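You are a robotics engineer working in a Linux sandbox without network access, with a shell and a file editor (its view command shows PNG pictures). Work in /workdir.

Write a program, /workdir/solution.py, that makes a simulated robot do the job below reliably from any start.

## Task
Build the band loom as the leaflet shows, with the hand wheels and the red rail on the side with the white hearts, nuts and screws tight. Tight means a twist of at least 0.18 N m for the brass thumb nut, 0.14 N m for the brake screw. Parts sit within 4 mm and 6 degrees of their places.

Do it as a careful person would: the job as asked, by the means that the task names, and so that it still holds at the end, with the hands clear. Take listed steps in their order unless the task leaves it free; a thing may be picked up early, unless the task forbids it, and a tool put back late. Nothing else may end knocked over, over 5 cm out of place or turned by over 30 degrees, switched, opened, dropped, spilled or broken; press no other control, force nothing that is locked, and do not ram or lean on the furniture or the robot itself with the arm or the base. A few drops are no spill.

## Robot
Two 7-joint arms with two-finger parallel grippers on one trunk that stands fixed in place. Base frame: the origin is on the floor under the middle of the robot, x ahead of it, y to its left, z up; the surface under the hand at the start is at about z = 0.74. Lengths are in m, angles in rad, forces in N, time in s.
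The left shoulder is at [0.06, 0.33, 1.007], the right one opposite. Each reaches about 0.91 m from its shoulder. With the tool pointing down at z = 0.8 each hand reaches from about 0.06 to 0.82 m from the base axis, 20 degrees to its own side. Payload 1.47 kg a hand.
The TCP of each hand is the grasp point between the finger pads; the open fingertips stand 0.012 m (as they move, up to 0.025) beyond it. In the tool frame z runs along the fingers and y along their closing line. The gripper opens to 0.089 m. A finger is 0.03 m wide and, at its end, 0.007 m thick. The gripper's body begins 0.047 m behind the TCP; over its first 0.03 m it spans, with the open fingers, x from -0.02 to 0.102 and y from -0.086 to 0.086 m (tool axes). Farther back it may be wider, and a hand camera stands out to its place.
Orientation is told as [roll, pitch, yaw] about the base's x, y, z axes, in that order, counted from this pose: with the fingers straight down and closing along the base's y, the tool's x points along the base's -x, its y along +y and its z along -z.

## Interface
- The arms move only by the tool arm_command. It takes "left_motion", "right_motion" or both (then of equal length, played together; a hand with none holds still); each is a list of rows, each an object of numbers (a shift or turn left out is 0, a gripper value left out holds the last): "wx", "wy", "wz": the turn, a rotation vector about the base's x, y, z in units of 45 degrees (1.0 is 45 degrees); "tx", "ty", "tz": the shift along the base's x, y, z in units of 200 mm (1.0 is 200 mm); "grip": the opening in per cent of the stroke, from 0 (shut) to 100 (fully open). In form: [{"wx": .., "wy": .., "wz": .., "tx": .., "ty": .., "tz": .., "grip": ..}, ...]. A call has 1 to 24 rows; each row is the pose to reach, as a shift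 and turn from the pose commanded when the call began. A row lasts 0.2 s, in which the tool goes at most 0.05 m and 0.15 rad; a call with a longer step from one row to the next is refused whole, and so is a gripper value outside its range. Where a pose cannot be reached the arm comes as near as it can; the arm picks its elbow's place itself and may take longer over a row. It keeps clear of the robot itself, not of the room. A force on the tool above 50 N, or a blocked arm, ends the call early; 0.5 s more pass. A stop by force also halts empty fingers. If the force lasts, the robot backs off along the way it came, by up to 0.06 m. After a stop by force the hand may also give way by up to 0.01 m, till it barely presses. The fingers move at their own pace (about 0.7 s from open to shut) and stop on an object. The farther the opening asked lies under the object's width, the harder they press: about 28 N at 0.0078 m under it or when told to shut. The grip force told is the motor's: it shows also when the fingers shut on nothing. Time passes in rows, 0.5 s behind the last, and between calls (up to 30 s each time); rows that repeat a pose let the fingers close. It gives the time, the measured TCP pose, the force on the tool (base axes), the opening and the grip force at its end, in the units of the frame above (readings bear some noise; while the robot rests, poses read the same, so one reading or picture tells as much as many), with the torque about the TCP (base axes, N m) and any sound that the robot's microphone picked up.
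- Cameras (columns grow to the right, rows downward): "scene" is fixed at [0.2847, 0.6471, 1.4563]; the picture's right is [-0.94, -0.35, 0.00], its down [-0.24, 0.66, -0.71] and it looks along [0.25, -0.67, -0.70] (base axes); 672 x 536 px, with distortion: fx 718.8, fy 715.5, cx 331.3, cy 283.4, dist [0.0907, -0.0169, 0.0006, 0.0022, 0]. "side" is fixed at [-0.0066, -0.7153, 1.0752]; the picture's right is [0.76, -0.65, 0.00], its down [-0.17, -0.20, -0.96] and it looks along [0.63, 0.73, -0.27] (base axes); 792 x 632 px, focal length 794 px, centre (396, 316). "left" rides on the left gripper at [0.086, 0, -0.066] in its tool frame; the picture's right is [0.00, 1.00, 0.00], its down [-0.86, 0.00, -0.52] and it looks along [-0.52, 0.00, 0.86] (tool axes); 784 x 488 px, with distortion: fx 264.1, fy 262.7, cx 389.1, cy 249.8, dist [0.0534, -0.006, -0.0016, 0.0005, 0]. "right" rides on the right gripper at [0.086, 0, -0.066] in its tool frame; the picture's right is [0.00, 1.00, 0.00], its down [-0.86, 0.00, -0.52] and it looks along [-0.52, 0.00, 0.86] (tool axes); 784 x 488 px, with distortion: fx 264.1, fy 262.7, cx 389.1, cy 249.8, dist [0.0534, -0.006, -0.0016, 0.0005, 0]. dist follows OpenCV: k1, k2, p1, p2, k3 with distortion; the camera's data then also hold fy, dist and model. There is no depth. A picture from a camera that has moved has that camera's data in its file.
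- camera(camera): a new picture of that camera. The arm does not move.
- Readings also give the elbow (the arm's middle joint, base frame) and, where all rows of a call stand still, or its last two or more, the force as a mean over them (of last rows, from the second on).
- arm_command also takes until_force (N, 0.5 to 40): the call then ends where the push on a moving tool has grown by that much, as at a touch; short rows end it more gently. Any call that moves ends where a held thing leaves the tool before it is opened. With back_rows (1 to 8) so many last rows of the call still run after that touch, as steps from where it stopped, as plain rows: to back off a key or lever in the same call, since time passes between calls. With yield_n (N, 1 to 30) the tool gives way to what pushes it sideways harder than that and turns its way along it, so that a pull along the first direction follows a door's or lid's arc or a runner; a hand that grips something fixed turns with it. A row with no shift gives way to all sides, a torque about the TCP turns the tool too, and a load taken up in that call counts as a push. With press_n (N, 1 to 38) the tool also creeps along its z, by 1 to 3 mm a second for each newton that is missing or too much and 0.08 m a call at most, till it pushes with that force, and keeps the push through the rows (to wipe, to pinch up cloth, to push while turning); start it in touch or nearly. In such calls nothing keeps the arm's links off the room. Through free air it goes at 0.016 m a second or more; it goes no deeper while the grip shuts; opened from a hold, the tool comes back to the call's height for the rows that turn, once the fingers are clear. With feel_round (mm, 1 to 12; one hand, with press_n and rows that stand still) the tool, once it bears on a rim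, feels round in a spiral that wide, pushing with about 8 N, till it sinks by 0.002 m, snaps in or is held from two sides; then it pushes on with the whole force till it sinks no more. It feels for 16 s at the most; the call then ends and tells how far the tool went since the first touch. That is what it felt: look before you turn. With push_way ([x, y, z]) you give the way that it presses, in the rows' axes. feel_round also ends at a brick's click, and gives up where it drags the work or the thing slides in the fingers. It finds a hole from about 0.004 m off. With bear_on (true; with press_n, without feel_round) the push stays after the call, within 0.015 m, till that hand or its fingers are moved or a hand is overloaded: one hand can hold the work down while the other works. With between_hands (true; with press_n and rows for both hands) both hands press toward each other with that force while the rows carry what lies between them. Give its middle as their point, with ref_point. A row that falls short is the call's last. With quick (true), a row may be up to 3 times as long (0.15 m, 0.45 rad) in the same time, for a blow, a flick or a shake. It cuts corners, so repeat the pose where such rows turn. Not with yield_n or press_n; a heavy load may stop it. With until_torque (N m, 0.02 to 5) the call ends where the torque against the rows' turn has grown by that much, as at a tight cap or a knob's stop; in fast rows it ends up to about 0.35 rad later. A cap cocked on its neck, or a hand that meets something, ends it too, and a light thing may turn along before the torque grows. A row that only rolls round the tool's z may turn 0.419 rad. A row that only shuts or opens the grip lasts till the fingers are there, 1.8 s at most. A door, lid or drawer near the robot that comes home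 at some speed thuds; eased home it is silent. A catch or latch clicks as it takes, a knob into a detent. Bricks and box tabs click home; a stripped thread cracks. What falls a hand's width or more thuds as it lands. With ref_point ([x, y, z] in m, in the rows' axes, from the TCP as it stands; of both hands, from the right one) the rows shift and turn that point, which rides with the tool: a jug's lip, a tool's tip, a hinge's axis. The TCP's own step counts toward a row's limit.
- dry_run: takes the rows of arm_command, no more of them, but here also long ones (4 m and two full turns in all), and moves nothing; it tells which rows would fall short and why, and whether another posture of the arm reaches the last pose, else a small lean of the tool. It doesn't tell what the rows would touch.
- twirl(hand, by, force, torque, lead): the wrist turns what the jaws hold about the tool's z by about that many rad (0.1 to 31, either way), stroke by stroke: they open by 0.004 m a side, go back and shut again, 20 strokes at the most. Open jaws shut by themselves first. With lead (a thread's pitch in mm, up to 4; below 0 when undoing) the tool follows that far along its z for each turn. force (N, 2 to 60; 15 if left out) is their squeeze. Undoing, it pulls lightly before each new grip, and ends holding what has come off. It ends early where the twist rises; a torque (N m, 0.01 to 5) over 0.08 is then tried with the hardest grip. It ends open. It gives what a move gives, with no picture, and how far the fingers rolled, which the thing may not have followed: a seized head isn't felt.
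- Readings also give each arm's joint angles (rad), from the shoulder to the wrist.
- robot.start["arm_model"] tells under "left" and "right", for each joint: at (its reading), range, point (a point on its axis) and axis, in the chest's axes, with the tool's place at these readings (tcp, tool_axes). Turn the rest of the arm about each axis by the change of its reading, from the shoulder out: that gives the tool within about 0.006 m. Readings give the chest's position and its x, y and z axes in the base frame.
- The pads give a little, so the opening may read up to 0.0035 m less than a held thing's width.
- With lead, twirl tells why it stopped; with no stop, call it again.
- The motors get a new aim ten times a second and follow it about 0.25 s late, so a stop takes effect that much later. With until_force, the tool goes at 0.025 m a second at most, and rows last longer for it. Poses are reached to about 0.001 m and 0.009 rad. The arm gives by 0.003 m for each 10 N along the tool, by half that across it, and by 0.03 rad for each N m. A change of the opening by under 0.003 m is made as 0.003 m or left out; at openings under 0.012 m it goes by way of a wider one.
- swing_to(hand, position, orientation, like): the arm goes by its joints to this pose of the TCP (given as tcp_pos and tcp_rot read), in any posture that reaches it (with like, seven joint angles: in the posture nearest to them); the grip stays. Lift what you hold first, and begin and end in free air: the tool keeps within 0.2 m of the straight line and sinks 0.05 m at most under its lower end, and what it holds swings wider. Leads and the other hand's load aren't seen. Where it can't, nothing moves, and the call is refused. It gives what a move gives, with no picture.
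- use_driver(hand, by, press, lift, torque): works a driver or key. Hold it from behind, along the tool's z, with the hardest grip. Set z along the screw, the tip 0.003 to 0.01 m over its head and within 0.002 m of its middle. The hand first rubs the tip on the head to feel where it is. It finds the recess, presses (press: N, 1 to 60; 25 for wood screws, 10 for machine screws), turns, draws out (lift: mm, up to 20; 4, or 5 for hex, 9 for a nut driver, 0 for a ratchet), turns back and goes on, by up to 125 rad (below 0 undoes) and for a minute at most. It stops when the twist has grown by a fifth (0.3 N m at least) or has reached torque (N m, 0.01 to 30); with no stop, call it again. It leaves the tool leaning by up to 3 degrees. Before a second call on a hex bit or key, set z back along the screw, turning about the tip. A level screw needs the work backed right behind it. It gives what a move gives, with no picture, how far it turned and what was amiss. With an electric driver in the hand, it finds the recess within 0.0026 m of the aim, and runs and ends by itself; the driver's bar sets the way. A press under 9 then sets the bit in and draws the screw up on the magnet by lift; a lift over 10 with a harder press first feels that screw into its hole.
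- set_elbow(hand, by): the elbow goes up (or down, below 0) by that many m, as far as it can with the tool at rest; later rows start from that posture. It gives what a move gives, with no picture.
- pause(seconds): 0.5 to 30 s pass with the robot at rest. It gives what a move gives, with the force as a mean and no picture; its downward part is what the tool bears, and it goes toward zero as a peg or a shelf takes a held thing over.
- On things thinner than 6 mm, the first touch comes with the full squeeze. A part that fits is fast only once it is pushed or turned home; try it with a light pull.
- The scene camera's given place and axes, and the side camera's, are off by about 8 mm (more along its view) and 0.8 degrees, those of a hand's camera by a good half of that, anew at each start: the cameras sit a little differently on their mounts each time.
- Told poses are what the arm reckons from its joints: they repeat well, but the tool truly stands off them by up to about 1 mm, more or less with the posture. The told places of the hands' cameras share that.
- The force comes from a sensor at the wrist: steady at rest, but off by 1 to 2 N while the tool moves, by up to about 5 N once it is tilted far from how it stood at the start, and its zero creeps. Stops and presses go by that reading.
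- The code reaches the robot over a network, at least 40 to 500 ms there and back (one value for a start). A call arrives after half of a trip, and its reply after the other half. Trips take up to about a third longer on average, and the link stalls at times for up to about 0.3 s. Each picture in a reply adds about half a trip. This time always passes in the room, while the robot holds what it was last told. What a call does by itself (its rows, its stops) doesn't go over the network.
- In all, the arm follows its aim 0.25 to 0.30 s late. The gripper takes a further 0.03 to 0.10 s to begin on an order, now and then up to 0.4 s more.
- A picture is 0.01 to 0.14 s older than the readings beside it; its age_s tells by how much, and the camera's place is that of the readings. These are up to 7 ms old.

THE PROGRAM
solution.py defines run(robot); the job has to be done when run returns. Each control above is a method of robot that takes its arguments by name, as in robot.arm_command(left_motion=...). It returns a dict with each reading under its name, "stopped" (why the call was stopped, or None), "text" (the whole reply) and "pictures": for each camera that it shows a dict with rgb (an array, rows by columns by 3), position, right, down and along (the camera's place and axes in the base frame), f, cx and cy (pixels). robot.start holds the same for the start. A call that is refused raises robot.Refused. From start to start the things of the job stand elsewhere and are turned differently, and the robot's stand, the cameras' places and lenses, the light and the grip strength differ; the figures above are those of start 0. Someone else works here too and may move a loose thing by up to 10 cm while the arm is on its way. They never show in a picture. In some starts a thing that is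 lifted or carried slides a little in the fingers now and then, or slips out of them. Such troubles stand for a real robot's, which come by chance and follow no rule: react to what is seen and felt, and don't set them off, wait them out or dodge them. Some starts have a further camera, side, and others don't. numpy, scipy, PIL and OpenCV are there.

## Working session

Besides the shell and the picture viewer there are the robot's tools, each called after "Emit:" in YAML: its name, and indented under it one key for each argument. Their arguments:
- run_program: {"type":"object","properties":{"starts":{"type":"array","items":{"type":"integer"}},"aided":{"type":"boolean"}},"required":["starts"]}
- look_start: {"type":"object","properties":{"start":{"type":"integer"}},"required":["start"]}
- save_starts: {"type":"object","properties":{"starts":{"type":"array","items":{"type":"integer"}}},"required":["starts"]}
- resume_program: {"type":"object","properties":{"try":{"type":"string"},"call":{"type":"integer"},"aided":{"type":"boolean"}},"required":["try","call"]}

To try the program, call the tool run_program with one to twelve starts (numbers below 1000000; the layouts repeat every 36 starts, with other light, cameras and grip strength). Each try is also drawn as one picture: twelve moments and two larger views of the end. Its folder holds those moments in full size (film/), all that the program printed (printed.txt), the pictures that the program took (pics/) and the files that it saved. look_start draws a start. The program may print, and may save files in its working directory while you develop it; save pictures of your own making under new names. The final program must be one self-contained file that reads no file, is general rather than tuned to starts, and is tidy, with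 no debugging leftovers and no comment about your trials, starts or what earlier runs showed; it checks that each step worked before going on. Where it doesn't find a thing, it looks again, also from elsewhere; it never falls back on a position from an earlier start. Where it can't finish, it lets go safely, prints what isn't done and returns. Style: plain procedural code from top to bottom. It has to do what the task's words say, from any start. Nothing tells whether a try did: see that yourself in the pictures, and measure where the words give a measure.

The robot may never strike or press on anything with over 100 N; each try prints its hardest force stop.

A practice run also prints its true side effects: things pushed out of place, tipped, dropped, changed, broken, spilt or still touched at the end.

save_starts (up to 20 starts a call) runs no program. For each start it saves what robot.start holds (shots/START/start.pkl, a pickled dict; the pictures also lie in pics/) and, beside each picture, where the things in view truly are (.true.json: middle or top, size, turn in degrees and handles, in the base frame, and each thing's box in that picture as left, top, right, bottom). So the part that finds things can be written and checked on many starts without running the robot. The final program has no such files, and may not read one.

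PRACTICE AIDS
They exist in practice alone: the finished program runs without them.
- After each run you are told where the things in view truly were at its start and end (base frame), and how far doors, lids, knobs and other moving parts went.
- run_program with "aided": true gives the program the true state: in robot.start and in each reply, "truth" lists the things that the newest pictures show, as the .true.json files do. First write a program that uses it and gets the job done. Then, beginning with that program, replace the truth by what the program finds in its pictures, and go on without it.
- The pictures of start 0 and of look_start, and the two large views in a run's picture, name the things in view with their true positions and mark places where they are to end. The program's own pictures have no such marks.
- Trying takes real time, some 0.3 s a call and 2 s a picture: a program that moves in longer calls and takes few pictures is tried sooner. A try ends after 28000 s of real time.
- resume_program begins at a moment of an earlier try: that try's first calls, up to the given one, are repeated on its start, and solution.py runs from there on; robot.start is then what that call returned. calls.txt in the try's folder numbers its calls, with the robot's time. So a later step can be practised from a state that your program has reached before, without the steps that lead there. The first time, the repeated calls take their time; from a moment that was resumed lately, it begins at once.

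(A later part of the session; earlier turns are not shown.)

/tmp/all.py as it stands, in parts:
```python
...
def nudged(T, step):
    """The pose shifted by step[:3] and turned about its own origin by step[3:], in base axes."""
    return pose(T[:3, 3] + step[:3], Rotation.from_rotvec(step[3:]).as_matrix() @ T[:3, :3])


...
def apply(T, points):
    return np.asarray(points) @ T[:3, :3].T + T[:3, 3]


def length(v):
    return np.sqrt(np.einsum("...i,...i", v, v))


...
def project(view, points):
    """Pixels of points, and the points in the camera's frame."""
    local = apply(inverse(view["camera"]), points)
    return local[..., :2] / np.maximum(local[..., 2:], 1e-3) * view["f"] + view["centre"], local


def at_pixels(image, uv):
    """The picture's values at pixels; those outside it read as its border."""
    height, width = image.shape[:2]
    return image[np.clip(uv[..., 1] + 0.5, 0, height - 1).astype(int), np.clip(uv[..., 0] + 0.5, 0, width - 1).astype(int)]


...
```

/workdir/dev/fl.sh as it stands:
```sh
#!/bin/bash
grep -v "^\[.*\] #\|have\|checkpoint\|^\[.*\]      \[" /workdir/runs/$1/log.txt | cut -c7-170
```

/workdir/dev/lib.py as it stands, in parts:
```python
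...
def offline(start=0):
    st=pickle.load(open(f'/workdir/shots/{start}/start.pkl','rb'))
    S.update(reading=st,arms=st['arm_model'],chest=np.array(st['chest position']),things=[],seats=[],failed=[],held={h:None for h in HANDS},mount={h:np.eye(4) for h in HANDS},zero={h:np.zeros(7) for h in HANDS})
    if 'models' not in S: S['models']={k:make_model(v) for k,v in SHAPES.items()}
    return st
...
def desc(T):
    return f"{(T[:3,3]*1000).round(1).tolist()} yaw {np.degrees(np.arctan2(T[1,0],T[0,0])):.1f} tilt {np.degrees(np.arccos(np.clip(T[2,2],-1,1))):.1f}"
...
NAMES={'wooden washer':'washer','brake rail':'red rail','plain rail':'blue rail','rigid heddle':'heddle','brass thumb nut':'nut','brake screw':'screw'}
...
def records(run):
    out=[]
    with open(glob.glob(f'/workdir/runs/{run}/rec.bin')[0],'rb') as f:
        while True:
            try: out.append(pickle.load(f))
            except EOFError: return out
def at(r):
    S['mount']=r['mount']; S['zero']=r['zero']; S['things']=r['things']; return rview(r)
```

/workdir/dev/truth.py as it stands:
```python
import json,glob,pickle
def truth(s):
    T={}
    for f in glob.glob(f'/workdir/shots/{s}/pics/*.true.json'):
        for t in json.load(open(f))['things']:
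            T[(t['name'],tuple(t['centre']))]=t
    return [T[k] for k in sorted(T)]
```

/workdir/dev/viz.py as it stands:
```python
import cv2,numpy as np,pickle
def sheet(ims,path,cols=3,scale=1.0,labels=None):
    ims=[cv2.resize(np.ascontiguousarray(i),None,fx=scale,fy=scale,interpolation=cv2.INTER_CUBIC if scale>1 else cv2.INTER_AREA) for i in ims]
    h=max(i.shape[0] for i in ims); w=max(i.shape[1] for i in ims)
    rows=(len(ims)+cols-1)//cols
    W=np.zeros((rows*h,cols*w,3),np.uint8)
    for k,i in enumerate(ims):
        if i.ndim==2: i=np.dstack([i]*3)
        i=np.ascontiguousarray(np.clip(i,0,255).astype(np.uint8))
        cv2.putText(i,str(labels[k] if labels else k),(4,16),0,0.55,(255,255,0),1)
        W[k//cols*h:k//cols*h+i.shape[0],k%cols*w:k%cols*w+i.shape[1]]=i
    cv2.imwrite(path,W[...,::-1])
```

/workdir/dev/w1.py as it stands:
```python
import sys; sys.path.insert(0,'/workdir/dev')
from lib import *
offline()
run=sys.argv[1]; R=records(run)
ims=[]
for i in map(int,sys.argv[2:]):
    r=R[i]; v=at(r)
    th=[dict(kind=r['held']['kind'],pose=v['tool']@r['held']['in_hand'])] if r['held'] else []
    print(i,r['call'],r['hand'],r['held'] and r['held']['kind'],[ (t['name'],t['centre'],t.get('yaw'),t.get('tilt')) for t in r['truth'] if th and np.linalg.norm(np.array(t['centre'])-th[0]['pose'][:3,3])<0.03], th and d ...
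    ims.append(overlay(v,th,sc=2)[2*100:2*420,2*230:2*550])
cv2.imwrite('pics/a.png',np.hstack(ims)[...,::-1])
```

View /workdir/pics/a.png

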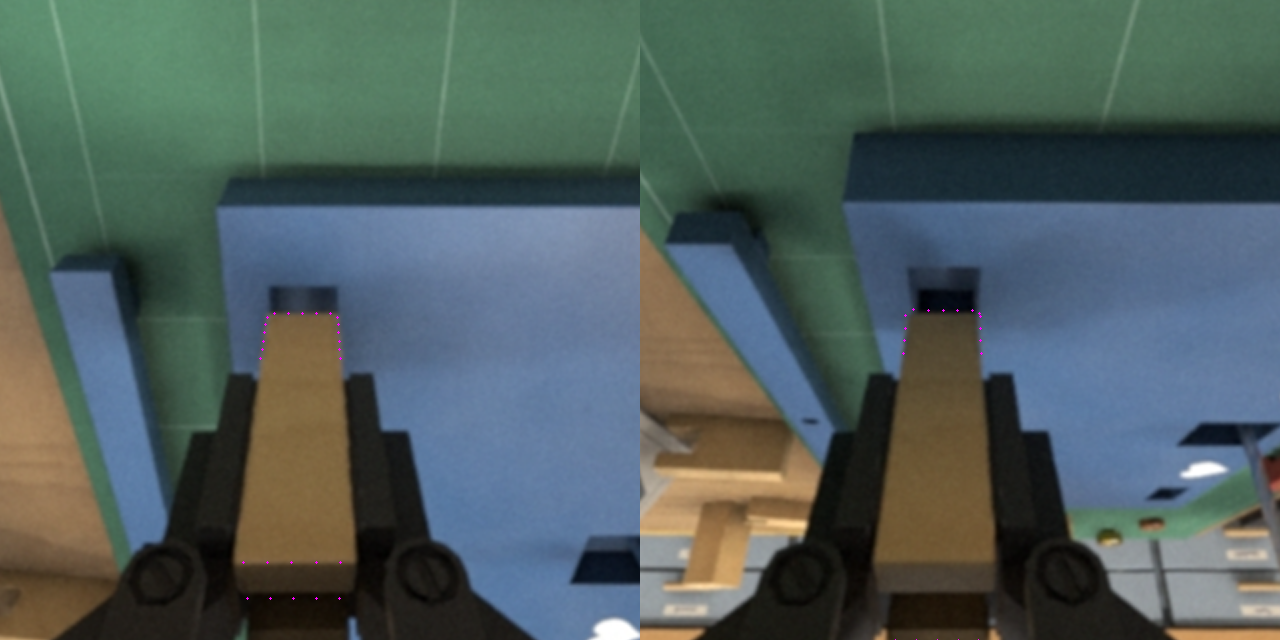

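```bash
cd /workdir; cat > dev/s1.py <<'EOF'
import sys; sys.path.insert(0,'/workdir/dev')
from lib import *
import os
offline()
for run in sorted(os.path.basename(p) for p in glob.glob('/workdir/runs/'+sys.argv[1]+'*')):
    R=records(run); prev=None; n=0
    for i,r in enumerate(R):
        if not r['held']:
            prev=None; continue
        if prev is not None: continue
        prev=1; n+=1
        tool=nudged(r['tool'],r['levers']@r['zero'][r['hand']]); P=tool@r['held']['in_hand']; k=r['held']['kind']; m=S['models'][k]
        c=apply(P,(m['low']+m['high'])/2)
        ts=[t for t in (r['truth'] or []) if NAMES.get(t['name'],t['name'])==k]
        if not ts: continue
        t=min(ts,key=lambda t:np.linalg.norm(np.array(t['centre'])-c))
        d=(np.array(t['centre'])-c)*1000
        if length(d)>60: continue
        tilt=np.degrees(np.arccos(np.clip(abs(P[2,2]),-1,1)))
        tt=min(t.get('tilt',0),180-t.get('tilt',0))
        if 'beam' in k: tt=tilt
        if length(d)>2.6 or abs(tt-tilt)>2.5: print(run,i,k,'d',d.round(1),'in tool',(d@tool[:3,:3]).round(1),'tilt',round(tilt),tt,'toolz',tool[2,:3].round(2))
    print(run,'grasps',n)
EOF
python3 dev/s1.py 012
```

```text
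012_start36 33 notched post d [-1.5  0.2 -3.2] in tool [-1.5 -0.2  3.2] tilt 0 0 toolz [-0.  0. -1.]
012_start36 262 screw d [-0.7 -0.5  2.1] in tool [ 1.5  0.7 -1.6] tilt 0 5 toolz [ 0.5   0.   -0.87]
012_start36 grasps 22
012_start37 grasps 16
012_start38 87 notched post d [-0.4 -0.7 -4. ] in tool [-0.4  0.7  4. ] tilt 0 0 toolz [ 0.  0. -1.]
012_start38 grasps 18
012_start39 114 notched post d [ 0.   0.9 -4. ] in tool [-0.  -0.9  4. ] tilt 0 0 toolz [ 0.  0. -1.]
012_start39 128 notched post d [  0.4 -18.8   2.2] in tool [-14.9   0.4  11.6] tilt 0 19 toolz [-0.71 -0.   -0.71]
012_start39 135 notched post d [-0.6 -4.1 -5. ] in tool [ 0.7 -0.5  6.5] tilt 0 2 toolz [-0.7  -0.   -0.71]
012_start39 grasps 20
012_start41 31 notched post d [  0.9  -0.2 -14.8] in tool [-3.   0.2 14.6] tilt 0 0 toolz [ 0.26  0.   -0.97]
012_start41 68 notched post d [ -6.7   4.  -32. ] in tool [-4.   7.2 31.9] tilt 1 1 toolz [ 0.   -0.01 -1.  ]
012_start41 80 notched post d [-7.6 11.7 19.8] in tool [ 12.6  -0.6 -20.6] tilt 34 34 toolz [-0.06  0.01 -1.  ]
012_start41 98 notched post d [ 0.1  3.1 22.8] in tool [ -0.3   0.5 -23. ] tilt 9 10 toolz [-0.02  0.16 -0.99]
012_start41 107 notched post d [-2.  -6.2 23. ] in tool [  0.3  -0.2 -23.9] tilt 17 16 toolz [ 0.09 -0.27 -0.96]
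012_start41 grasps 10
012_start45 136 nut d [-0.5  0.1  1.4] in tool [-0.4 -0.4 -1.4] tilt 0 6 toolz [-0. -0. -1.]
012_start45 grasps 19
012_start48 64 notched post d [ -7.4   6.2 -32. ] in tool [-7.8 -6.6 31.8] tilt 1 0 toolz [ 0.01  0.01 -1.  ]
012_start48 78 notched post d [-0.8 -0.9 -0.5] in tool [ 0.2 -0.1  1.3] tilt 0 3 toolz [ 0.87  0.   -0.5 ]
012_start48 89 notched post d [ 0.4 -0.  31.1] in tool [ -1.8   0.1 -31. ] tilt 4 4 toolz [-0.07 -0.   -1.  ]
012_start48 99 notched post d [-1.9  0.3 23.7] in tool [ -1.8  -0.1 -23.7] tilt 0 0 toolz [ 0.    0.01 -1.  ]
012_start48 grasps 7
012_start52 53 notched post d [ 5.3 18.7 27.2] in tool [ 18.4   0.1 -27.9] tilt 32 33 toolz [-0.02  0.16 -0.99]
012_start52 63 notched post d [ 0.7  3.3 23.1] in tool [  0.1   0.4 -23.3] tilt 9 9 toolz [-0.03  0.15 -0.99]
012_start52 78 notched post d [-0.3  0.4 -3.5] in tool [-0.4  0.3  3.5] tilt 0 0 toolz [-0.  0. -1.]
012_start52 87 notched post d [ -0.    0.4 -27.4] in tool [-0.2 -0.4 27.4] tilt 0 0 toolz [ 0. -0. -1.]
012_start52 103 notched post d [-19.1   3.1  20.2] in tool [-19.4  -0.4 -20.2] tilt 45 44 toolz [-0.02  0.15 -0.99]
012_start52 grasps 10
012_start55 31 notched post d [ 1.  -1.6  2.4] in tool [ 1.5  1.6 -2.1] tilt 0 0 toolz [ 0.26  0.   -0.97]
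012_start55 34 notched post d [ 0.6 -1.8  2.1] in tool [ 2.3 -0.7 -1.6] tilt 1 1 toolz [ 0.26 -0.01 -0.96]
012_start55 grasps 4
012_start57 101 notched post d [ -7.6   6.4 -28.9] in tool [ 6.4 -7.8 28.8] tilt 0 0 toolz [-0.01  0.   -1.  ]
012_start57 112 notched post d [-3.6 16.9 28.6] in tool [ 15.9   0.5 -29.4] tilt 32 31 toolz [-0.02 -0.15 -0.99]
012_start57 grasps 6
012_start66 grasps 19
```

```bash
cd /workdir; dev/fl.sh 012_start41 | head -70; grep -n "fell\|force\|blocked" runs/012_start41/log.txt | grep -v "until_force" | cut -c1-260 | head -20
```

```text
 140] PLAN notched post left 1.7 final
 152] pick notched post 0.83 [ 0.3  0.1 -0.   0.3  0.1  3.3] [801.6, 331.2, 781.4] yaw 39.0 tilt 0.0
 162] in hand 0.76 [-0.5  0.   0.2  2.8 -6.   1.2] slid? 0.77 [-0.8 -0.   0.4  4.2 -3.6  2.2]
 162] ref 0.91 [-0.2  0.2  0.  -0.3  1.2 -0.2]
 166] left 3.4
 184] felt [ -1.8  -1.5   2.7  -0.3   3.  -16.9]
 185] left 2.7
 202] felt [ -9.8  -1.4   2.3 -11.2 -15.7 -45.9]
 205] placed 0.19 [-0.6 -0.4  0.   0.1 -0.1 10.6]
 205] TROUBLE the notched post does not show where it was put
 216] found again notched post [717.6, 18.2, 804.8] yaw 87.7 tilt 0.0 0.5 False
 216] PLAN notched post left 1.6 final
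 224] pick notched post 0.52 [-0.7 -0.4 -0.  -0.1 -0.2  9.7] [716.8, 17.8, 804.8] yaw 88.2 tilt 0.0
 232] in hand 0.41 [-0.2  0.   0.1 -1.1 -2.1 -1.3] slid? 0.81 [ -4.2   0.1  15.3   1.8 -15.1   1.4]
 232] ref 0.25 [-0.9 -0.6  0.   0.5 -0.   9.3]
 232] TROUBLE the base does not show where it was
 242] loom 0.32 [-2.3  0.8 -0.  -1.5  2.7 -7. ]
 242] in hand 0.71 [ 1.3 -0.5  0.7 -1.7  3.6 -1.1] slid? 0.73 [ 1.3 -0.6  0.7 -2.   4.  -1.1]
 251] in hand 0.79 [-1.4  0.7 -0.2  1.3 -2.1  1. ] slid? 0.8 [-1.5  0.8 -0.1  1.2 -1.9  0.9]
 254] left -1.5
 257] placed 0.84 [ 0.6 -0.9 -0.   0.   0.5 -1.1]
 257] PLAN notched post left 1.7 final
 260] pick notched post 0.87 [ 0.1 -0.4 -0.  -0.1  0.5  4.7] [775.2, 376.7, 781.1] yaw 32.9 tilt 0.0
 274] in hand 0.76 [ 0.8  0.6  0.   2.2 -0.6  2.9] slid? 0.78 [  1.1   0.6   0.1   2.1 -15.6   2.9]
 274] ref 0.86 [-0.2  0.3  0.  -0.3  1.2 -0.7]
 278] left -0.8
 281] placed 0.72 [ 0.  -0.7 -0.  -0.1  0.1  2. ]
 281] PLAN notched post left 1.5 final
 286] pick notched post 0.77 [ 0.2 -0.1 -0.  -0.2  0.6  9.9] [610.1, 353.9, 781.9] yaw -89.4 tilt 0.1
 297] in hand 0.65 [ -1.1   0.1  -0.6  -1.6 -17.8  -1.8] slid? 0.66 [-2.5  0.1  0.3 -3.4 10.7 -3.6]
 297] ref 0.89 [-0.6  0.   0.   0.4  0.7  0.3]
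 300] left 14.5
 310] felt [ -3.6   2.3   0.5 -13.   -4.9 -19.7]
 312] placed 0.74 [ -3.2   1.5  -0.    0.2  -0.  -11.6]
 312] TROUBLE the notched post does not show where it was put
 427] found again notched post [777.7, -311.4, 756.7] yaw -92.9 tilt 90.0 0.52 False
 427] PLAN notched post left 1.5 final
 436] pick notched post 0.81 [ 0.  -0.1  0.  -0.1  0.  -4.6] [719.2, 443.9, 781.6] yaw 81.5 tilt 0.0
 451] in hand 0.07 [ 0.4  0.2  0.   0.6 20.2  0.7] slid? 0.62 [ -17.2    0.    13.7    0.2 -640.7   -0.6]
 451] ref 0.5 [ -1.5   0.6  -0.    0.3   0.4 -14.4]
 451] TROUBLE the notched post has slid too far in the fingers
 463] loom 0.73 [-0.5 -0.2 -0.1  0.2  1.2 -0.8]
 463] in hand 0.48 [-0.  -0.  -0.  -0.3  0.   0.4] slid? 0.48 [-7.3  0.1  9.8  0.1  0.4  0.5]
 470] in hand 0.3 [  0.1   0.   -0.2  -0.  -16.3   0. ] slid? 0.68 [-7.2 -0.   7.2  0.1 -1.  -0.3]
 471] in hand 0.67 [ 0.3  0.   0.3  0.5  0.1 -0.6] slid? 0.72 [ 7.3  0.  -9.2  0.4  0.3 -0.6]
 476] left -16.4
 478] placed 0.26 [ 1.2  0.1 -0.   0.  -0.1  5.7]
 478] TROUBLE the notched post does not show where it was put
 488] found again notched post [924.3, 23.8, 748.0] yaw 170.1 tilt 90.0 0.51 False
 488] PLAN notched post left 2.3 final
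 493] pick notched post 0.65 [  0.3  -0.1  -0.    0.1   0.1 -13. ] [856.3, 454.0, 773.4] yaw 15.6 tilt 0.0
 505] TROUBLE the left hand was stopped on its way: stopped in row 3 (left hand): the force on the tool passed its limit at 50 N (the readings are from after the st
 516] loom 0.73 [0.1 0.  0.1 1.  1.2 0.4]
 516] in hand 0.44 [ 0.6  0.5 -1.  -0.8 -3.7  1.4] slid? 0.66 [  -9.5   -0.    -7.4   -0.1 -209.2    0. ]
 523] in hand 0.8 [ 1.2 -0.   0.3 -0.1  3.9  0. ] slid? 0.82 [ 1.3 -0.   0.2 -0.1  3.8  0.1]
 527] left -15.9
 530] placed 0.13 [ 0.4  0.7  0.  -0.   0.   2.6]
 530] TROUBLE the notched post does not show where it was put
 552] found again notched post [479.4, -90.4, 781.2] yaw 44.6 tilt 0.0 0.74 False
 552] PLAN notched post left 1.5 final
 563] pick notched post 0.76 [-0.4  0.6 -0.   0.   0.3  9.7] [479.1, -89.8, 781.2] yaw 45.2 tilt 0.0
 573] TROUBLE the left hand was stopped on its way: fell short
 584] loom 0.09 [ 0.2  0.4  0.  -0.2 -0.3 -3.7]
 584] in hand 0.5 [ 1.4  0.   1.4 -0.4 32.5  0.3] slid? 0.76 [ 2.   0.   2.3  0.  -6.9 -0.2]
 590] in hand 0.58 [  0.4   0.2   1.4   0.8 -12.1  -1.9] slid? 0.71 [-3.   0.3  5.2 -0.6 26.9 -1.4]
 592] in hand 0.68 [ 0.2  0.2  0.4  1.   2.9 -0.7] slid? 0.7 [-0.3  0.2  1.3  1.2 -0.8 -0.6]
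 595] left -1.8
 598] placed 0.77 [ 1.7 -1.3 -0.   0.4  0.5  8.5]
 598] PLAN notched post left 1.5 final
 600] pick notched post 0.82 [-0.   0.1 -0.   0.2  0.5  1.2] [596.2, -6.3, 781.9] yaw -134.4 tilt 0.1
309:[1108  505] #225 arm_c l n=3  p=[581.7, 9.7, 853.4] r=[0, 30, -93] F=[-0.7, 0.1, 3.0] gap=18.0 q357=[-0.5, -0.0, 2.1] stopped in row 3 (left hand): the force on the tool passed its limit at 50 N (the readings are from after the stop); the commanded pose is
311:[1108  505] TROUBLE the left hand was stopped on its way: stopped in row 3 (left hand): the force on the tool passed its limit at 50 N (the readings are from after the stop); the commanded pose is now the measured one
380:[1195  573] TROUBLE the left hand was stopped on its way: fell short
432:[1251  610] TROUBLE the left hand was stopped on its way: fell short
497:[1336  686] #318 arm_c r n=3  p=[588.0, 100.2, 849.0] r=[0, 1, 170] F=[0.6, 0.6, 0.5] gap=31.9 q357=[0.0, -0.0, 0.9] stopped in row 3 (right hand): the arm was blocked (hand on something outside); the commanded pose is now the measured one
499:[1336  686] TROUBLE the right hand was stopped on its way: stopped in row 3 (right hand): the arm was blocked (hand on something outside); the commanded pose is now the measured one
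```

```bash
cd /workdir; python3 - <<'EOF'
import sys; sys.path.insert(0,'/workdir/dev')
from lib import *
R=records('012_start41')
for i in range(24,45):
    r=R[i]
    b=[t for t in r['things'] if t['kind']=='base'][0]
    print(i,r['call'],r['held'] and 'H',desc(b['pose']),[(t['centre'],t['yaw'],t['tilt']) for t in r['truth'] if t['name']=='notched post' and 0.4<t['centre'][0]<0.76 and abs(t['centre'][1])<0.25])
EOF
sed -n 88,112p runs/012_start41/log.txt | cut -c1-230;  python3 dev/w1.py 012_start41 26 27
```

```text
24 58 None [659.4, 130.0, 771.2] yaw 0.0 tilt 0.0 []
25 64 H [659.4, 130.0, 771.2] yaw 0.0 tilt 0.0 [([0.729, 0.02, 0.819], 90.0, 0)]
26 72 None [659.2, 130.2, 771.2] yaw 0.0 tilt 0.0 [([0.718, 0.017, 0.79], 88.0, 0)]
27 74 None [659.2, 130.2, 771.2] yaw 0.0 tilt 0.0 [([0.718, 0.017, 0.79], 88.0, 0)]
28 76 None [659.2, 130.2, 771.2] yaw 0.0 tilt 0.0 [([0.718, 0.017, 0.79], 88.0, 0)]
29 78 None [659.2, 130.2, 771.2] yaw 0.0 tilt 0.0 [([0.718, 0.017, 0.79], 88.0, 0)]
30 81 None [659.2, 130.2, 771.2] yaw 0.0 tilt 0.0 [([0.718, 0.017, 0.79], 88.0, 0)]
31 87 H [659.2, 130.2, 771.2] yaw 0.0 tilt 0.0 [([0.729, 0.02, 0.806], 90.0, 0)]
32 89 H [659.2, 130.2, 771.2] yaw 0.0 tilt 0.0 [([0.632, 0.149, 0.911], 91.0, 19)]
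33 91 H [659.2, 130.2, 771.2] yaw 0.0 tilt 0.0 [([0.641, 0.155, 0.913], -1.0, 19)]
34 93 H [659.2, 130.2, 771.2] yaw 0.0 tilt 0.0 [([0.647, 0.131, 0.917], -90.0, 34)]
35 94 H [653.6, 129.7, 771.2] yaw -1.9 tilt 0.0 [([0.647, 0.13, 0.917], -90.0, 34)]
36 97 H [653.6, 129.7, 771.2] yaw -1.9 tilt 0.0 []
37 102 None [653.6, 129.7, 771.2] yaw -1.9 tilt 0.0 []
38 104 None [653.6, 129.7, 771.2] yaw -1.9 tilt 0.0 []
39 111 H [653.6, 129.7, 771.2] yaw -1.9 tilt 0.0 [([0.717, 0.015, 0.818], 89.0, 0)]
40 116 None [653.4, 130.0, 771.2] yaw -1.9 tilt 0.0 [([0.718, 0.017, 0.79], 89.0, 0)]
41 118 None [653.4, 130.0, 771.2] yaw -1.9 tilt 0.0 [([0.718, 0.017, 0.79], 89.0, 0)]
42 124 H [653.4, 130.0, 771.2] yaw -1.9 tilt 0.0 [([0.581, 0.022, 0.818], 89.0, 1), ([0.718, 0.017, 0.79], 89.0, 0)]
43 130 None [652.8, 130.0, 771.2] yaw -1.9 tilt 0.0 [([0.578, 0.024, 0.79], 87.0, 0), ([0.714, 0.017, 0.79], 88.0, 0)]
44 132 None [652.8, 130.0, 771.2] yaw -1.9 tilt 0.0 [([0.578, 0.024, 0.79], 87.0, 0), ([0.714, 0.017, 0.79], 88.0, 0)]
[ 564  157] #61 arm_c l n=1  p=[796.3, 337.0, 810.1] r=[0, 15, 129] F=[0.2, 0.1, 0.6] gap=31.9 q357=[0.4, -0.1, -0.9] 
[ 566  159] #62 arm_c l n=3  p=[795.6, 336.7, 839.3] r=[0, 15, 129] F=[-0.1, 0.2, -0.4] gap=31.9 q357=[0.4, -0.1, -0.9] 
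[ 569  162] #63 arm_c l n=13  p=[719.8, 19.8, 847.5] r=[0, 15, 180] F=[0.2, 0.2, 0.0] gap=31.9 q357=[0.1, -0.3, 0.6] 
[ 570  162] #64 picture 25 left
[ 570  162] in hand 0.76 [-0.5  0.   0.2  2.8 -6.   1.2] slid? 0.77 [-0.8 -0.   0.4  4.2 -3.6  2.2]
[ 570  162] ref 0.91 [-0.2  0.2  0.  -0.3  1.2 -0.2]
[ 571  164] #65 arm_c l n=2  p=[718.9, 20.8, 838.5] r=[0, 15, 180] F=[0.1, 0.2, -0.1] gap=31.9 q357=[0.1, -0.3, 0.6] 
[ 575  166] #66 arm_c l n=12 {'until_force': 4} p=[718.8, 20.1, 822.2] r=[0, 15, 180] F=[-0.1, 0.1, 0.8] gap=31.9 q357=[0.1, -0.3, 0.6] stopped in row 12 (left hand): touch
[ 575  166] left 3.4
[ 621  184] #67 arm_c l n=3 {'press_n': 10, 'feel_round': 3} p=[717.2, 18.7, 821.5] r=[0, 15, 179] F=[-5.6, 3.9, 9.8] gap=31.9 q357=[0.1, -0.3, 0.6] 
[ 621  184]      ['the left tool went since the first touch: [-0.002, -0.0015, -0.0006]']
[ 621  184] felt [ -1.8  -1.5   2.7  -0.3   3.  -16.9]
[ 624  185] #68 arm_c l n=4 {'until_force': 4} p=[717.2, 18.9, 821.5] r=[0, 15, 179] F=[0.2, 0.4, 0.6] gap=31.9 q357=[0.1, -0.3, 0.6] stopped in row 4 (left hand): touch
[ 624  185] left 2.7
[ 675  202] #69 arm_c l n=3 {'press_n': 10, 'feel_round': 3} p=[709.2, 18.8, 821.1] r=[1, 16, 178] F=[3.8, -3.4, 7.9] gap=31.9 q357=[0.1, -0.3, 0.6] 
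[ 675  202]      ['the left tool went since the first touch: [-0.0079, 0.0, -0.0006]']
[ 675  202] felt [ -9.8  -1.4   2.3 -11.2 -15.7 -45.9]
[ 679  204] #70 arm_c l n=1  p=[709.1, 18.8, 820.9] r=[1, 16, 178] F=[0.1, 0.3, 0.3] gap=46.1 q357=[0.1, -0.3, 0.6] 
[ 681  205] #71 arm_c l n=4  p=[691.0, 24.4, 864.4] r=[0, 15, 177] F=[-0.2, 0.4, 0.1] gap=46.1 q357=[0.1, -0.3, 0.6] 
[ 682  205] #72 picture 26 left
[ 682  205] placed 0.19 [-0.6 -0.4  0.   0.1 -0.1 10.6]
[ 682  205] TROUBLE the notched post does not show where it was put
[ 684  208] #73 arm_c l n=7  p=[691.2, 27.0, 941.8] r=[9, -1, -149] F=[0.3, 0.0, 0.1] gap=88.4 q357=[0.1, 0.0, 1.0] 
[ 686  208] #74 picture 27 left
[ 689  212] #75 arm_c l n=16  p=[692.9, 31.5, 941.6] r=[-9, -1, 119] F=[0.1, 0.0, 0.1] gap=88.4 q357=[0.3, -0.3, -0.5] 
26 72 left None [] []
27 74 left None [] []
```

View /workdir/pics/a.png

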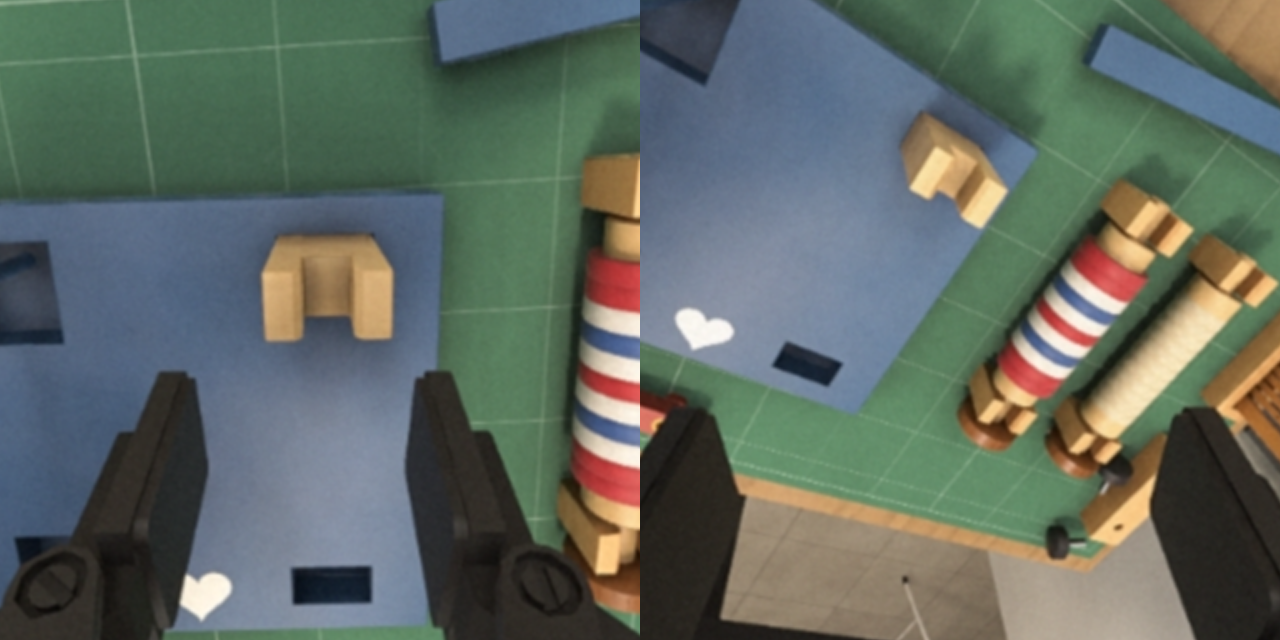

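```bash
cd /workdir; cat > dev/s2.py <<'EOF'
"""where belief and truth part"""
import sys; sys.path.insert(0,'/workdir/dev')
from lib import *
import os
offline()
for run in sorted(os.path.basename(p) for p in glob.glob('/workdir/runs/'+sys.argv[1]+'*')):
    R=records(run); seen=[]; out=[]
    for i,r in enumerate(R):
        if not any(t['kind']=='screw' and t['pose'] is not None for t in r['things']): continue
        for t in r['truth'] or []:
            k=NAMES.get(t['name'],t['name'])
            if k not in GRIPS: continue
            same=[b for b in r['things'] if b['kind']==k]
            if any(b['pose'] is None for b in same): continue
            m=S['models'][k]; c=np.array(t['centre'])
            d=min(length(apply(b['pose'],(m['low']+m['high'])/2)-c) for b in same)
            if d>(0.008 if 'beam' in k or k=='screw' else 0.004) and not any(k==a and length(c-b)<0.004 for a,b in seen):
                seen.append((k,c)); out.append(f"{i}:{k}@{(c*1000).astype(int).tolist()}t{t.get('tilt')} d{d*1000:.0f}")
    print(run,'; '.join(out[:9]))
EOF
python3 dev/s2.py 012
```

```text
012_start36 28:notched post@[539, 163, 764]t90 d47; 42:notched post@[374, 142, 764]t90 d51; 107:nut@[578, -20, 851]t0 d4; 135:nut@[440, -19, 851]t0 d5; 263:notched post@[439, -123, 790]t0 d5; 263:notched post@[443, 97, 790]t0 d5; 263:grooved post@[450, -13, 790]t0 d5; 263:washer@[441, -13, 840]t0 d5; 263:grooved post@[568, -15, 790]t0 d4
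012_start37 89:nut@[626, -22, 857]t0 d178; 212:washer@[626, -23, 840]t0 d135
012_start38 35:notched post@[392, 257, 764]t90 d49; 61:notched post@[365, 284, 782]t0 d7; 106:notched post@[445, 170, 790]t0 d17; 106:notched post@[436, -50, 790]t0 d21; 106:notched post@[301, -45, 790]t0 d20; 106:notched post@[309, 175, 790]t0 d16; 115:notched post@[436, 151, 790]t0 d20; 115:notched post@[433, -69, 790]t0 d19; 115:notched post@[297, -68, 790]t0 d23
012_start39 28:notched post@[349, -198, 762]t104 d56; 140:notched post@[618, -84, 790]t0 d8; 140:notched post@[627, 135, 790]t0 d5; 140:notched post@[483, -79, 790]t0 d6; 140:grooved post@[614, 26, 790]t0 d6; 201:nut@[623, 26, 851]t0 d4; 211:nut@[487, 32, 857]t0 d136
012_start41 26:notched post@[718, 17, 790]t0 d10; 67:notched post@[578, 24, 790]t0 d139; 75:notched post@[761, 31, 779]t63 d30; 85:notched post@[480, -90, 782]t0 d14; 96:notched post@[766, 51, 776]t65 d57; 96:notched post@[582, 98, 790]t0 d104; 112:notched post@[561, 27, 757]t90 d53; 119:notched post@[494, -154, 757]t90 d87
012_start45 34:notched post@[369, 196, 764]t90 d44; 111:nut@[574, 31, 857]t0 d157; 131:nut@[343, 176, 755]t0 d4; 145:nut@[342, -56, 755]t0 d5; 168:nut@[392, -19, 755]t0 d61
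012_start48 43:notched post@[383, 223, 764]t90 d46; 49:notched post@[571, -78, 790]t0 d5; 49:notched post@[435, -75, 790]t0 d7; 73:notched post@[375, -132, 757]t90 d54; 84:notched post@[341, 197, 782]t0 d27; 94:notched post@[334, 215, 782]t0 d11
012_start52 29:notched post@[674, 43, 790]t0 d4; 70:notched post@[561, 155, 820]t1 d38; 85:notched post@[691, 43, 790]t0 d173; 98:notched post@[561, 211, 764]t90 d59; 113:notched post@[548, -165, 790]t0 d6; 113:notched post@[703, 41, 790]t0 d185; 113:notched post@[683, -178, 790]t0 d4
012_start55 24:washer@[549, 559, 750]t37 d61; 35:notched post@[487, 239, 790]t0 d5
012_start57 30:screw@[363, -287, 764]t180 d48; 38:notched post@[379, 226, 764]t90 d44; 44:notched post@[510, -82, 790]t0 d8; 44:notched post@[374, -73, 790]t0 d9; 107:notched post@[324, 168, 778]t60 d27; 118:notched post@[341, -165, 764]t90 d31
012_start66 224:nut@[391, 83, 851]t0 d5; 227:notched post@[389, -24, 790]t0 d5; 227:notched post@[393, 196, 790]t0 d5; 227:washer@[391, 87, 840]t0 d5; 227:grooved post@[400, 86, 790]t0 d4; 239:screw@[387, -23, 832]t0 d9; 243:notched post@[522, -28, 790]t0 d4; 243:cloth beam@[445, -25, 810]t90 d8
```

```bash
cd /workdir; for s in 36 37 39 45 48 52 55 57 66; do echo "== $s"; dev/fl.sh 012_start$s | grep -n "TROUBLE" | head -6 | cut -c1-110; done; dev/fl.sh 012_start66 | cut -c1-120 | awk 'NR>=1' | grep -v "^.*ref 0\.[6-9]" | head -150
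```

```text
== 36
5: 145] TROUBLE the notched post has slid too far in the fingers
11: 170] TROUBLE the notched post does not show where it was put
23: 230] TROUBLE the notched post has slid too far in the fingers
29: 258] TROUBLE the notched post does not show where it was put
115: 664] TROUBLE the nut does not show on its thread
118: 722] TROUBLE the nut does not show on its thread
== 37
95: 684] TROUBLE the nut does not show on its thread
98: 763] TROUBLE the nut does not show on its thread
128: 973] TROUBLE the nut did not go in
131: 987] TROUBLE the washer does not show where it was
138:1010] TROUBLE the nut does not show where it was put
139:1287] TROUBLE the washer was not found
== 39
5: 149] TROUBLE the notched post has slid too far in the fingers
11: 175] TROUBLE the notched post does not show where it was put
12: 496] TROUBLE the notched post was not found
32: 663] TROUBLE the notched post does not show where it was
69: 878] TROUBLE the grooved post does not show where it was put
143:1198] TROUBLE the nut does not show on its thread
== 45
12: 185] TROUBLE the notched post has slid too far in the fingers
18: 214] TROUBLE the notched post does not show where it was put
63: 487] TROUBLE the grooved post slipped out of the fingers
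118: 744] TROUBLE the nut does not show on its thread
121: 812] TROUBLE the nut does not show on its thread
125: 856] TROUBLE the nut does not show where it was
== 48
12: 262] TROUBLE the notched post has slid too far in the fingers
18: 291] TROUBLE the notched post does not show where it was put
27: 348] TROUBLE the notched post does not show where it was put
57: 621] TROUBLE the notched post did not go in
63: 643] TROUBLE the notched post does not show where it was put
68: 699] TROUBLE the left hand was stopped on its way: fell short
== 52
21: 266] TROUBLE the notched post does not show where it was put
25: 423] TROUBLE the left hand was stopped on its way: fell short
31: 457] TROUBLE the notched post does not show where it was put
35: 492] TROUBLE the left hand was stopped on its way: fell short
44: 532] TROUBLE the notched post does not show where it was
55: 617] TROUBLE the base does not show where it was
== 55
28: 268] TROUBLE the notched post does not show where it was put
32: 546] TROUBLE the notched post does not show where it was
33: 839] TROUBLE the notched post was not found
37:1007] TROUBLE the notched post does not show where it was
41:1127] TROUBLE the notched post does not show where it was
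45:1243] TROUBLE the notched post does not show where it was
== 57
37: 368] TROUBLE the notched post did not go in
43: 393] TROUBLE the notched post does not show where it was put
52: 438] TROUBLE the notched post does not show where it was put
57: 723] TROUBLE the notched post does not show where it was
63: 785] TROUBLE the base does not show where it was
69: 816] TROUBLE the notched post does not show where it was put
== 66
82: 595] TROUBLE the washer was not gripped as planned
92: 646] TROUBLE the nut does not show where it was
96: 665] TROUBLE the nut does not show where it was
110: 709] TROUBLE the nut does not show on its thread
113: 739] TROUBLE the nut does not show on its thread
127: 958] TROUBLE the nut does not show on its thread
 165] PLAN notched post left 1.5 final
 174] pick notched post 0.79 [-0.4  0.2 -0.   0.4  0.1  1.9] [419.7, 430.4, 781.2] yaw 80.0 tilt 0.0
 184] in hand 0.72 [-0.6 -0.4  0.1  1.9  4.4  1.2] slid? 0.73 [-1.2 -0.3  0.7  2.  11.6  1.3]
 189] left -0.7
 191] placed 0.8 [ 0.7 -0.  -0.   0.5  0.   3.8]
 191] PLAN notched post left 1.5 final
 195] pick notched post 0.81 [-0.4 -0.3 -0.  -0.3  0.2 15.9] [591.4, 124.7, 781.3] yaw 122.8 tilt 0.0
 205] in hand 0.72 [-0.4 -0.3 -0.3  1.3 -0.5 -1.3] slid? 0.73 [-0.4 -0.3 -0.3  1.6 -0.7 -2.6]
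 208] left 13.9
 226] felt [ -2.3   0.5  -2.   -2.1  -5.8 -17.9]
 229] placed 0.79 [ -2.4   0.9  -0.    0.4  -0.1 -14.9]
 229] PLAN notched post left 5.7 stop
 236] pick notched post 0.73 [-0.4 -0.  -0.   0.3 -0.2  4.1] [656.1, 403.3, 749.0] yaw 101.1 tilt 90.0
 251] in hand 0.77 [ 0.6 -0.3  0.9  1.2 -0.4 -3.2] slid? 0.78 [ 0.6 -0.3  0.8  1.2 -0.  -3.5]
 254] left -0.6
 256] placed 0.86 [ 0.2  1.7 -0.   0.1  0.1 -0.8]
 256] PLAN notched post right 4.1 final
 272] pick notched post 0.83 [ 0.4  0.3 -0.   0.1 -0.1 -2.3] [290.8, -142.9, 756.9] yaw 179.8 tilt 90.0
 285] in hand 0.69 [-1.   0.3  0.9  1.7  6.6  3.1] slid? 0.7 [-1.2  0.3  1.   1.8  6.4  3.4]
 290] left -1.3
 292] placed 0.64 [-0.4 -0.1 -0.   0.  -0.2 -4.6]
 292] PLAN notched post left 6.0 stop
 309] pick notched post 0.77 [ 0.3  0.  -0.  -0.1  0.1 -2.4] [686.2, 312.9, 748.7] yaw 104.3 tilt 90.0
 322] in hand 0.83 [-0.7 -0.6  1.2 -0.1  4.7 -0.4] slid? 0.84 [-1.  -0.6  1.6 -0.1  2.3 -0.4]
 325] left -1.2
 328] placed 0.79 [ 1.1  0.3 -0.   0.  -0.   1.2]
 328] PLAN notched post right 3.4 final
 341] pick notched post 0.66 [-0.4 -0.7 -0.   0.   0.1 -2.9] [545.9, 304.7, 756.9] yaw -90.1 tilt 90.0
 356] in hand 0.58 [-0.5 -0.4  1.   3.9 -4.7 -3.8] slid? 0.63 [-0.8 -0.5  1.4  6.8 10.2 -5.5]
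 361] left -0.4
 364] placed 0.58 [-0.9 -0.2 -0.1 -0.1  0.   8.7]
 364] PLAN grooved post left 1.7 final
 382] pick grooved post 0.93 [-0.1  0.6 -0.   0.4 -0.3 -8.5] [498.4, 432.0, 781.5] yaw 143.7 tilt 0.0
 396] in hand 0.83 [-0.2 -0.5 -0.1  5.3  0.1 -2.4] slid? 0.84 [-0.3 -0.6 -0.   9.4 -0.5 -3.2]
 411] left -0.5
 413] placed 0.81 [ 0.5  0.2 -0.   0.2 -0.  -4.7]
 413] PLAN grooved post left 1.6 final
 416] pick grooved post 0.84 [-0.2  0.  -0.   1.1 -0.3  9.9] [607.2, 210.3, 781.6] yaw 57.5 tilt 0.1
 425] in hand 0.76 [  0.   -0.1   0.1  -3.7 -10.9   1.3] slid? 0.76 [ -0.1  -0.1   0.2  -3.9 -10.4   1.2]
 440] left -0.6
 444] placed 0.77 [-0.   0.4 -0.   0.5 -0.1 -3.7]
 444] PLAN warp beam left 1.5 final
 447] pick warp beam 0.85 [-0.4  0.1 -0.   0.   0.5 -1.1] [469.3, -145.0, 769.0] yaw -0.1 tilt 90.0
 458] in hand 0.79 [-0.  -0.4 -0.3  0.  -6.1 -0.9] slid? 0.79 [ 0.  -0.4 -0.3  0.  -6.  -0.9]
 463] left -0.3
 465] placed 0.75 [ 0.8  0.4 -0.1 -0.  -0.6 -0.6]
 465] PLAN cloth beam right 1.7 final
 472] pick cloth beam 0.7 [ 0.1 -0.2  0.   0.   0.1 -0.7] [470.0, -215.3, 769.4] yaw 0.0 tilt 90.0
 481] in hand 0.67 [ 0.7  0.6  0.1 -0.  -6.   1.7] slid? 0.69 [ 0.7  0.7  0.1 -0.  -6.8  1.6]
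 486] left -0.3
 489] placed 0.63 [ 1.6  0.2 -0.  -0.  -0.5  1.8]
 489] PLAN red rail right 1.7 final
 493] pick red rail 0.82 [-0.1 -0.1  0.   0.4 -0.  -1.1] [314.7, 79.8, 756.4] yaw 89.9 tilt 0.0
 501] in hand 0.84 [ 0.2 -0.1 -0.9 -0.2 -7.2  0.8] slid? 0.84 [ 0.2 -0.1 -1.  -0.2 -8.8  1. ]
 509] left -0.1
 511] placed 0.76 [-0.7  1.7 -0.   0.3 -0.   1.4]
 511] PLAN blue rail left 1.7 final
 526] pick blue rail 0.92 [-0.7  0.4 -0.6  4.8 -0.4 -3. ] [620.2, -125.8, 752.3] yaw 95.6 tilt 2.6
 535] in hand 0.72 [ 0.1  0.5 -1.2  1.1 13.2 -2.6] slid? 0.7 [ 1.7  0.3 -3.7  0.9 27.3 -4.5]
 540] left 15.1
 545] felt [  1.8   0.2  -1.6  44.8  -5.8 -19.7]
 547] placed 0.83 [  1.1   0.1   0.    0.2  -0.  -19.7]
 547] PLAN washer left 1.6 final
 552] pick washer 0.82 [-0.2 -0.1 -0.  -0.   0.   0. ] [410.0, 370.1, 751.2] yaw -0.8 tilt 0.0
 563] in hand 0.65 [-0.9  0.2 -0.8 -0.4 11.2  0. ] slid? 0.7 [-0.3  0.3 -1.4 -0.6 37.9  0. ]
 568] left 2.5
 576] felt [ 0.4  1.8 -3.4  3.8  6.8 -5.4]
 579] placed 0.75 [ 0.1  0.6  0.   0.1  0.  -0. ]
 579] PLAN washer left 1.6 final
 587] pick washer 0.85 [ 0.3 -0.2  0.  -0.1  0.   0. ] [455.3, 274.1, 751.4] yaw -1.7 tilt 180.0
 595] TROUBLE the washer was not gripped as planned
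 606] found again washer [505.3, 260.4, 751.6] yaw 13.7 tilt 180.0 0.79 False
 606] PLAN washer left 1.6 final
 615] pick washer 0.91 [-0.2  0.3 -0.  -0.1 -0.   0. ] [505.1, 260.7, 751.6] yaw 13.7 tilt 180.0
 631] in hand 0.56 [-1.2  0.1 -0.7 -0.2  1.3  0. ] slid? 0.63 [-1.5  0.3 -0.9 -0.1 50.4 -0. ]
 636] left 0.6
 638] placed 0.76 [0.1 0.5 0.  0.1 0.  0. ]
 638] PLAN nut left 1.5 final
 646] pick nut 0.32 [ 0.1 -0.1 -0.   0.1  0.1 -0. ] [357.2, 432.7, 753.8] yaw 7.1 tilt 0.0
 646] TROUBLE the nut does not show where it was
 660] found again nut [357.3, 433.4, 753.9] yaw -7.2 tilt 0.0 0.55 True
 660] PLAN nut left 1.5 final
 665] pick nut 0.33 [-0.1  0.3 -0.  -0.1  0.1  0. ] [357.2, 433.7, 753.9] yaw -7.2 tilt 0.0
 665] TROUBLE the nut does not show where it was
 679] found again nut [357.4, 432.8, 754.5] yaw -1.3 tilt 0.0 0.53 True
 679] PLAN nut left 1.5 final
 684] pick nut 0.32 [ 0.2  0.2 -0.   0.1  0.  -0. ] [357.5, 433.0, 754.5] yaw -1.3 tilt 0.0
 684]    round nut 0.33 1.0
 694] in hand 0.55 [-0.5 -0.   0.3  0.  -3.4  0. ] slid? 0.73 [ -3.9  -0.1   3.4  -0.  -44.   -0. ]
 696] in hand 0.78 [-0.6  0.1  0.2  0.2 -1.   0. ] slid? 0.79 [ -1.5   0.2   1.1   0.3 -13.3   0. ]
 699] left 6.1
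 705] felt [-2.8  2.3 -4.9 -2.6 -8.2  2.5]
 707] placed 0.43 [ 0.2 -0.1 -0.   0.  -0.  -0. ]
 707]    round nut 0.43 1.0
 709] on thread 0.2 [ 0.  -0.  -4.3  0.2 -0.9 -0. ] [526.2, 80.7, 852.6] yaw 89.6 tilt 0.1
 709] TROUBLE the nut does not show on its thread
 734] found again nut [526.0, 80.6, 856.1] yaw 85.5 tilt 0.0 0.49 True
 739] on thread 0.22 [ 0.  -0.1 -1.7  0.3  1.4  0. ] [526.3, 80.5, 855.2] yaw 89.6 tilt 0.1
 739] TROUBLE the nut does not show on its thread
 752] found again nut [526.2, 80.2, 855.1] yaw 84.8 tilt 0.0 0.48 True
 756] on thread 0.22 [ 0.   0.  -3.7 -0.6 -0.8 -0. ] [526.2, 80.9, 853.2] yaw 89.6 tilt 0.1
 912] on thread 0.65 [-0.   0.1 -7.6 -0.4 -0.3  0. ] [526.5, 81.7, 849.3] yaw 90.0 tilt 0.0
 912] PLAN nut right 1.5 final
 928] pick nut 0.71 [ 0.1 -0.9  0.  -0.1  0.1  0. ] [260.8, 250.4, 753.7] yaw 4.8 tilt 0.0
 937] in hand 0.5 [-0.4  0.1  0.2  0.1  3.2 -0. ] slid? 0.68 [-2.8  0.2  2.  -0.  60.   0. ]
 938] in hand 0.64 [ 0.3  0.2  0.1  0.5 -2.3 -0. ] slid? 0.63 [ 0.6  0.4 -0.1  0.8  4.7 -0.1]
 942] left 6.1
 947] felt [-1.1 -2.3 -3.8  7.3 -4.4 -6.9]
 949] placed 0.67 [ 0.7  0.8 -0.  -0.  -0.   0. ]
 958] on thread 0.2 [ 0.   0.  -1.5  1.   1.4  0. ] [390.9, 81.8, 855.4] yaw 89.8 tilt 0.1
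 958] TROUBLE the nut does not show on its thread
1250] TROUBLE the nut was not found
1346] found again nut [390.5, 81.4, 854.5] yaw 94.6 tilt 0.0 0.54 True
1349] on thread 0.21 [ 0.1  0.2 -0.6 -0.8  2.8  0. ] [390.8, 82.0, 856.3] yaw 89.8 tilt 0.2
1349] TROUBLE the nut does not show on its thread
1651] found again nut [390.5, 82.6, 854.5] yaw 99.7 tilt 0.0 0.5 True
1654] on thread 0.23 [ 0.   0.1 -1.4 -0.4  1.5  0. ] [390.7, 81.8, 855.5] yaw 89.8 tilt 0.1
1811] on thread 0.65 [-0.1 -0.  -7.8  0.5 -1.2  0. ] [391.0, 83.4, 849.0] yaw 89.5 tilt 0.1
1811] PLAN screw left 3.5 final
1827] pick screw 0.69 [ -0.2  -0.3  -0.2  -6.  -11.6   8.3] [346.3, -213.9, 759.0] yaw -101.3 tilt 88.6
1839] in hand 0.68 [  0.5   0.5   0.   -0.4 -46.8   0.4] slid? 0.67 [  1.    0.8  -0.5   0.2 -63.4  -0.2]
1842] left 13.7
1859] felt [ 0.   0.4 12.   2.   5.7 23.7]
1860] left 11.8
1867] felt [ -1.1   0.2  -2.1   1.2 -12.    9.5]
1870] placed 0.77 [-1.9  2.3  0.3 -3.9 -4.1  0. ]
1870] TROUBLE the screw does not show where it was put
1914] found again screw [388.4, -23.7, 836.7] yaw 2.1 tilt 1.7 0.51 True
1925] on thread 0.72 [-0.1  0.3  2.3 -5.1  0.1 -0. ] [387.9, -24.9, 840.2] yaw -1.1 tilt 0.3
2089] on thread 0.68 [-0.2  0.2 -2.1 -3.5 -0.6 -0. ] [385.8, -25.1, 835.8] yaw -1.5 tilt 0.2
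2089] TROUBLE the screw is not tight: the twist at the wrist rose to the torque asked for
2090] on thread 0.74 [-0.   0.1 -3.3 -3.2  0.2 -0. ] [386.0, -24.6, 834.6] yaw -1.6 tilt 0.1
2108] on thread 0.67 [ 0.   0.2 -2.7 -3.7  1.2  0. ] [385.6, -24.8, 835.3] yaw -1.5 tilt 0.2
2108] TROUBLE the screw is not tight: the twist at the wrist rose to the torque asked for
2110] on thread 0.75 [-0.   0.1 -3.3 -3.1  0.4 -0. ] [385.7, -24.7, 834.6] yaw -1.6 tilt 0.1
2127] on thread 0.71 [-0.   0.3 -3.4 -5.4  1.  -0. ] [385.2, -25.0, 834.5] yaw -1.6 tilt 0.3
2127] PLAN screw left 4.8 stop
2139] pick screw 0.84 [ -0.3   0.5  -0.    0.1  -0.  -15.8] [294.8, -257.1, 760.5] yaw -93.7 tilt 90.0
2150] in hand 0.75 [-0.2 -0.4  0.1  0.  -4.2 -0.3] slid? 0.79 [-1.6 -0.4  1.8 -0.  19.8 -0.3]
2152] left -0.3
2155] placed 0.71 [-0.6  0.2  0.  -0.  -0.2  6. ]
2155] PLAN screw right 2.5 final
2166] pick screw 0.71 [-0.1 -0.  -0.   0.   0.  -0.6] [469.5, -129.7, 757.2] yaw -179.6 tilt 66.0
2166]    round notched post 0.41 0.71
2179] in hand 0.61 [ -0.7   0.5  -0.4   1.2 -16.5   0.8] slid? 0.83 [  -3.8    0.4   -3.5    1.1 -346.3    0.9]
2180] in hand 0.85 [-0.2 -0.1  0.  -0.2  0.7 -0.2] slid? 0.86 [  2.1  -0.1   2.7  -0.3 260.   -0.3]
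2184] left 11.0
2192] felt [ 1.7 -8.3 -1.5 92.4 -0.4  7.8]
2194] placed 0.27 [ 0.5 -1.6 -0.1  1.5 -1.6 -0. ]
2194] TROUBLE the screw does not show where it was put
```

```bash
cd /workdir; cat > dev/w2.py <<'EOF'
"""close crops of a kind at its true place: w2.py kind zmin zmax maxdist"""
import sys; sys.path.insert(0,'/workdir/dev')
from lib import *
import os
offline()
kind=sys.argv[1]; z0,z1,dm=map(float,sys.argv[2:5]); per=int(sys.argv[5]); ims=[]; lab=[]
for run in sorted(os.path.basename(p) for p in glob.glob('/workdir/runs/'+sys.argv[6]+'*')):
    R=records(run); n=0; last=-9
    for i,r in enumerate(R):
        if r['held'] or n>=per or i<last+3: continue
        cam=apply(r['tool'],CAMERA_AT)
        for t in r['truth'] or []:
            c=np.array(t['centre'])
            if NAMES.get(t['name'],t['name'])==kind and z0<c[2]<z1 and length(c-cam)<dm:
                v=at(r); uv=project(v,c)[0].astype(int)
                if not at_pixels(v['free'],uv): continue
                im=cv2.copyMakeBorder(v['rgb'],45,45,45,45,0)[uv[1]:uv[1]+90,uv[0]:uv[0]+90]
                ims.append(im); lab.append(f"{run[9:]}:{i} z{c[2]*1000:.0f}"); n+=1; last=i; break
sheet(ims[:24],'pics/a.png',cols=6,scale=2.4,labels=lab)
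EOF
python3 dev/w2.py nut 0.7 0.9 0.165 4 012
```

```text
(no output)
```

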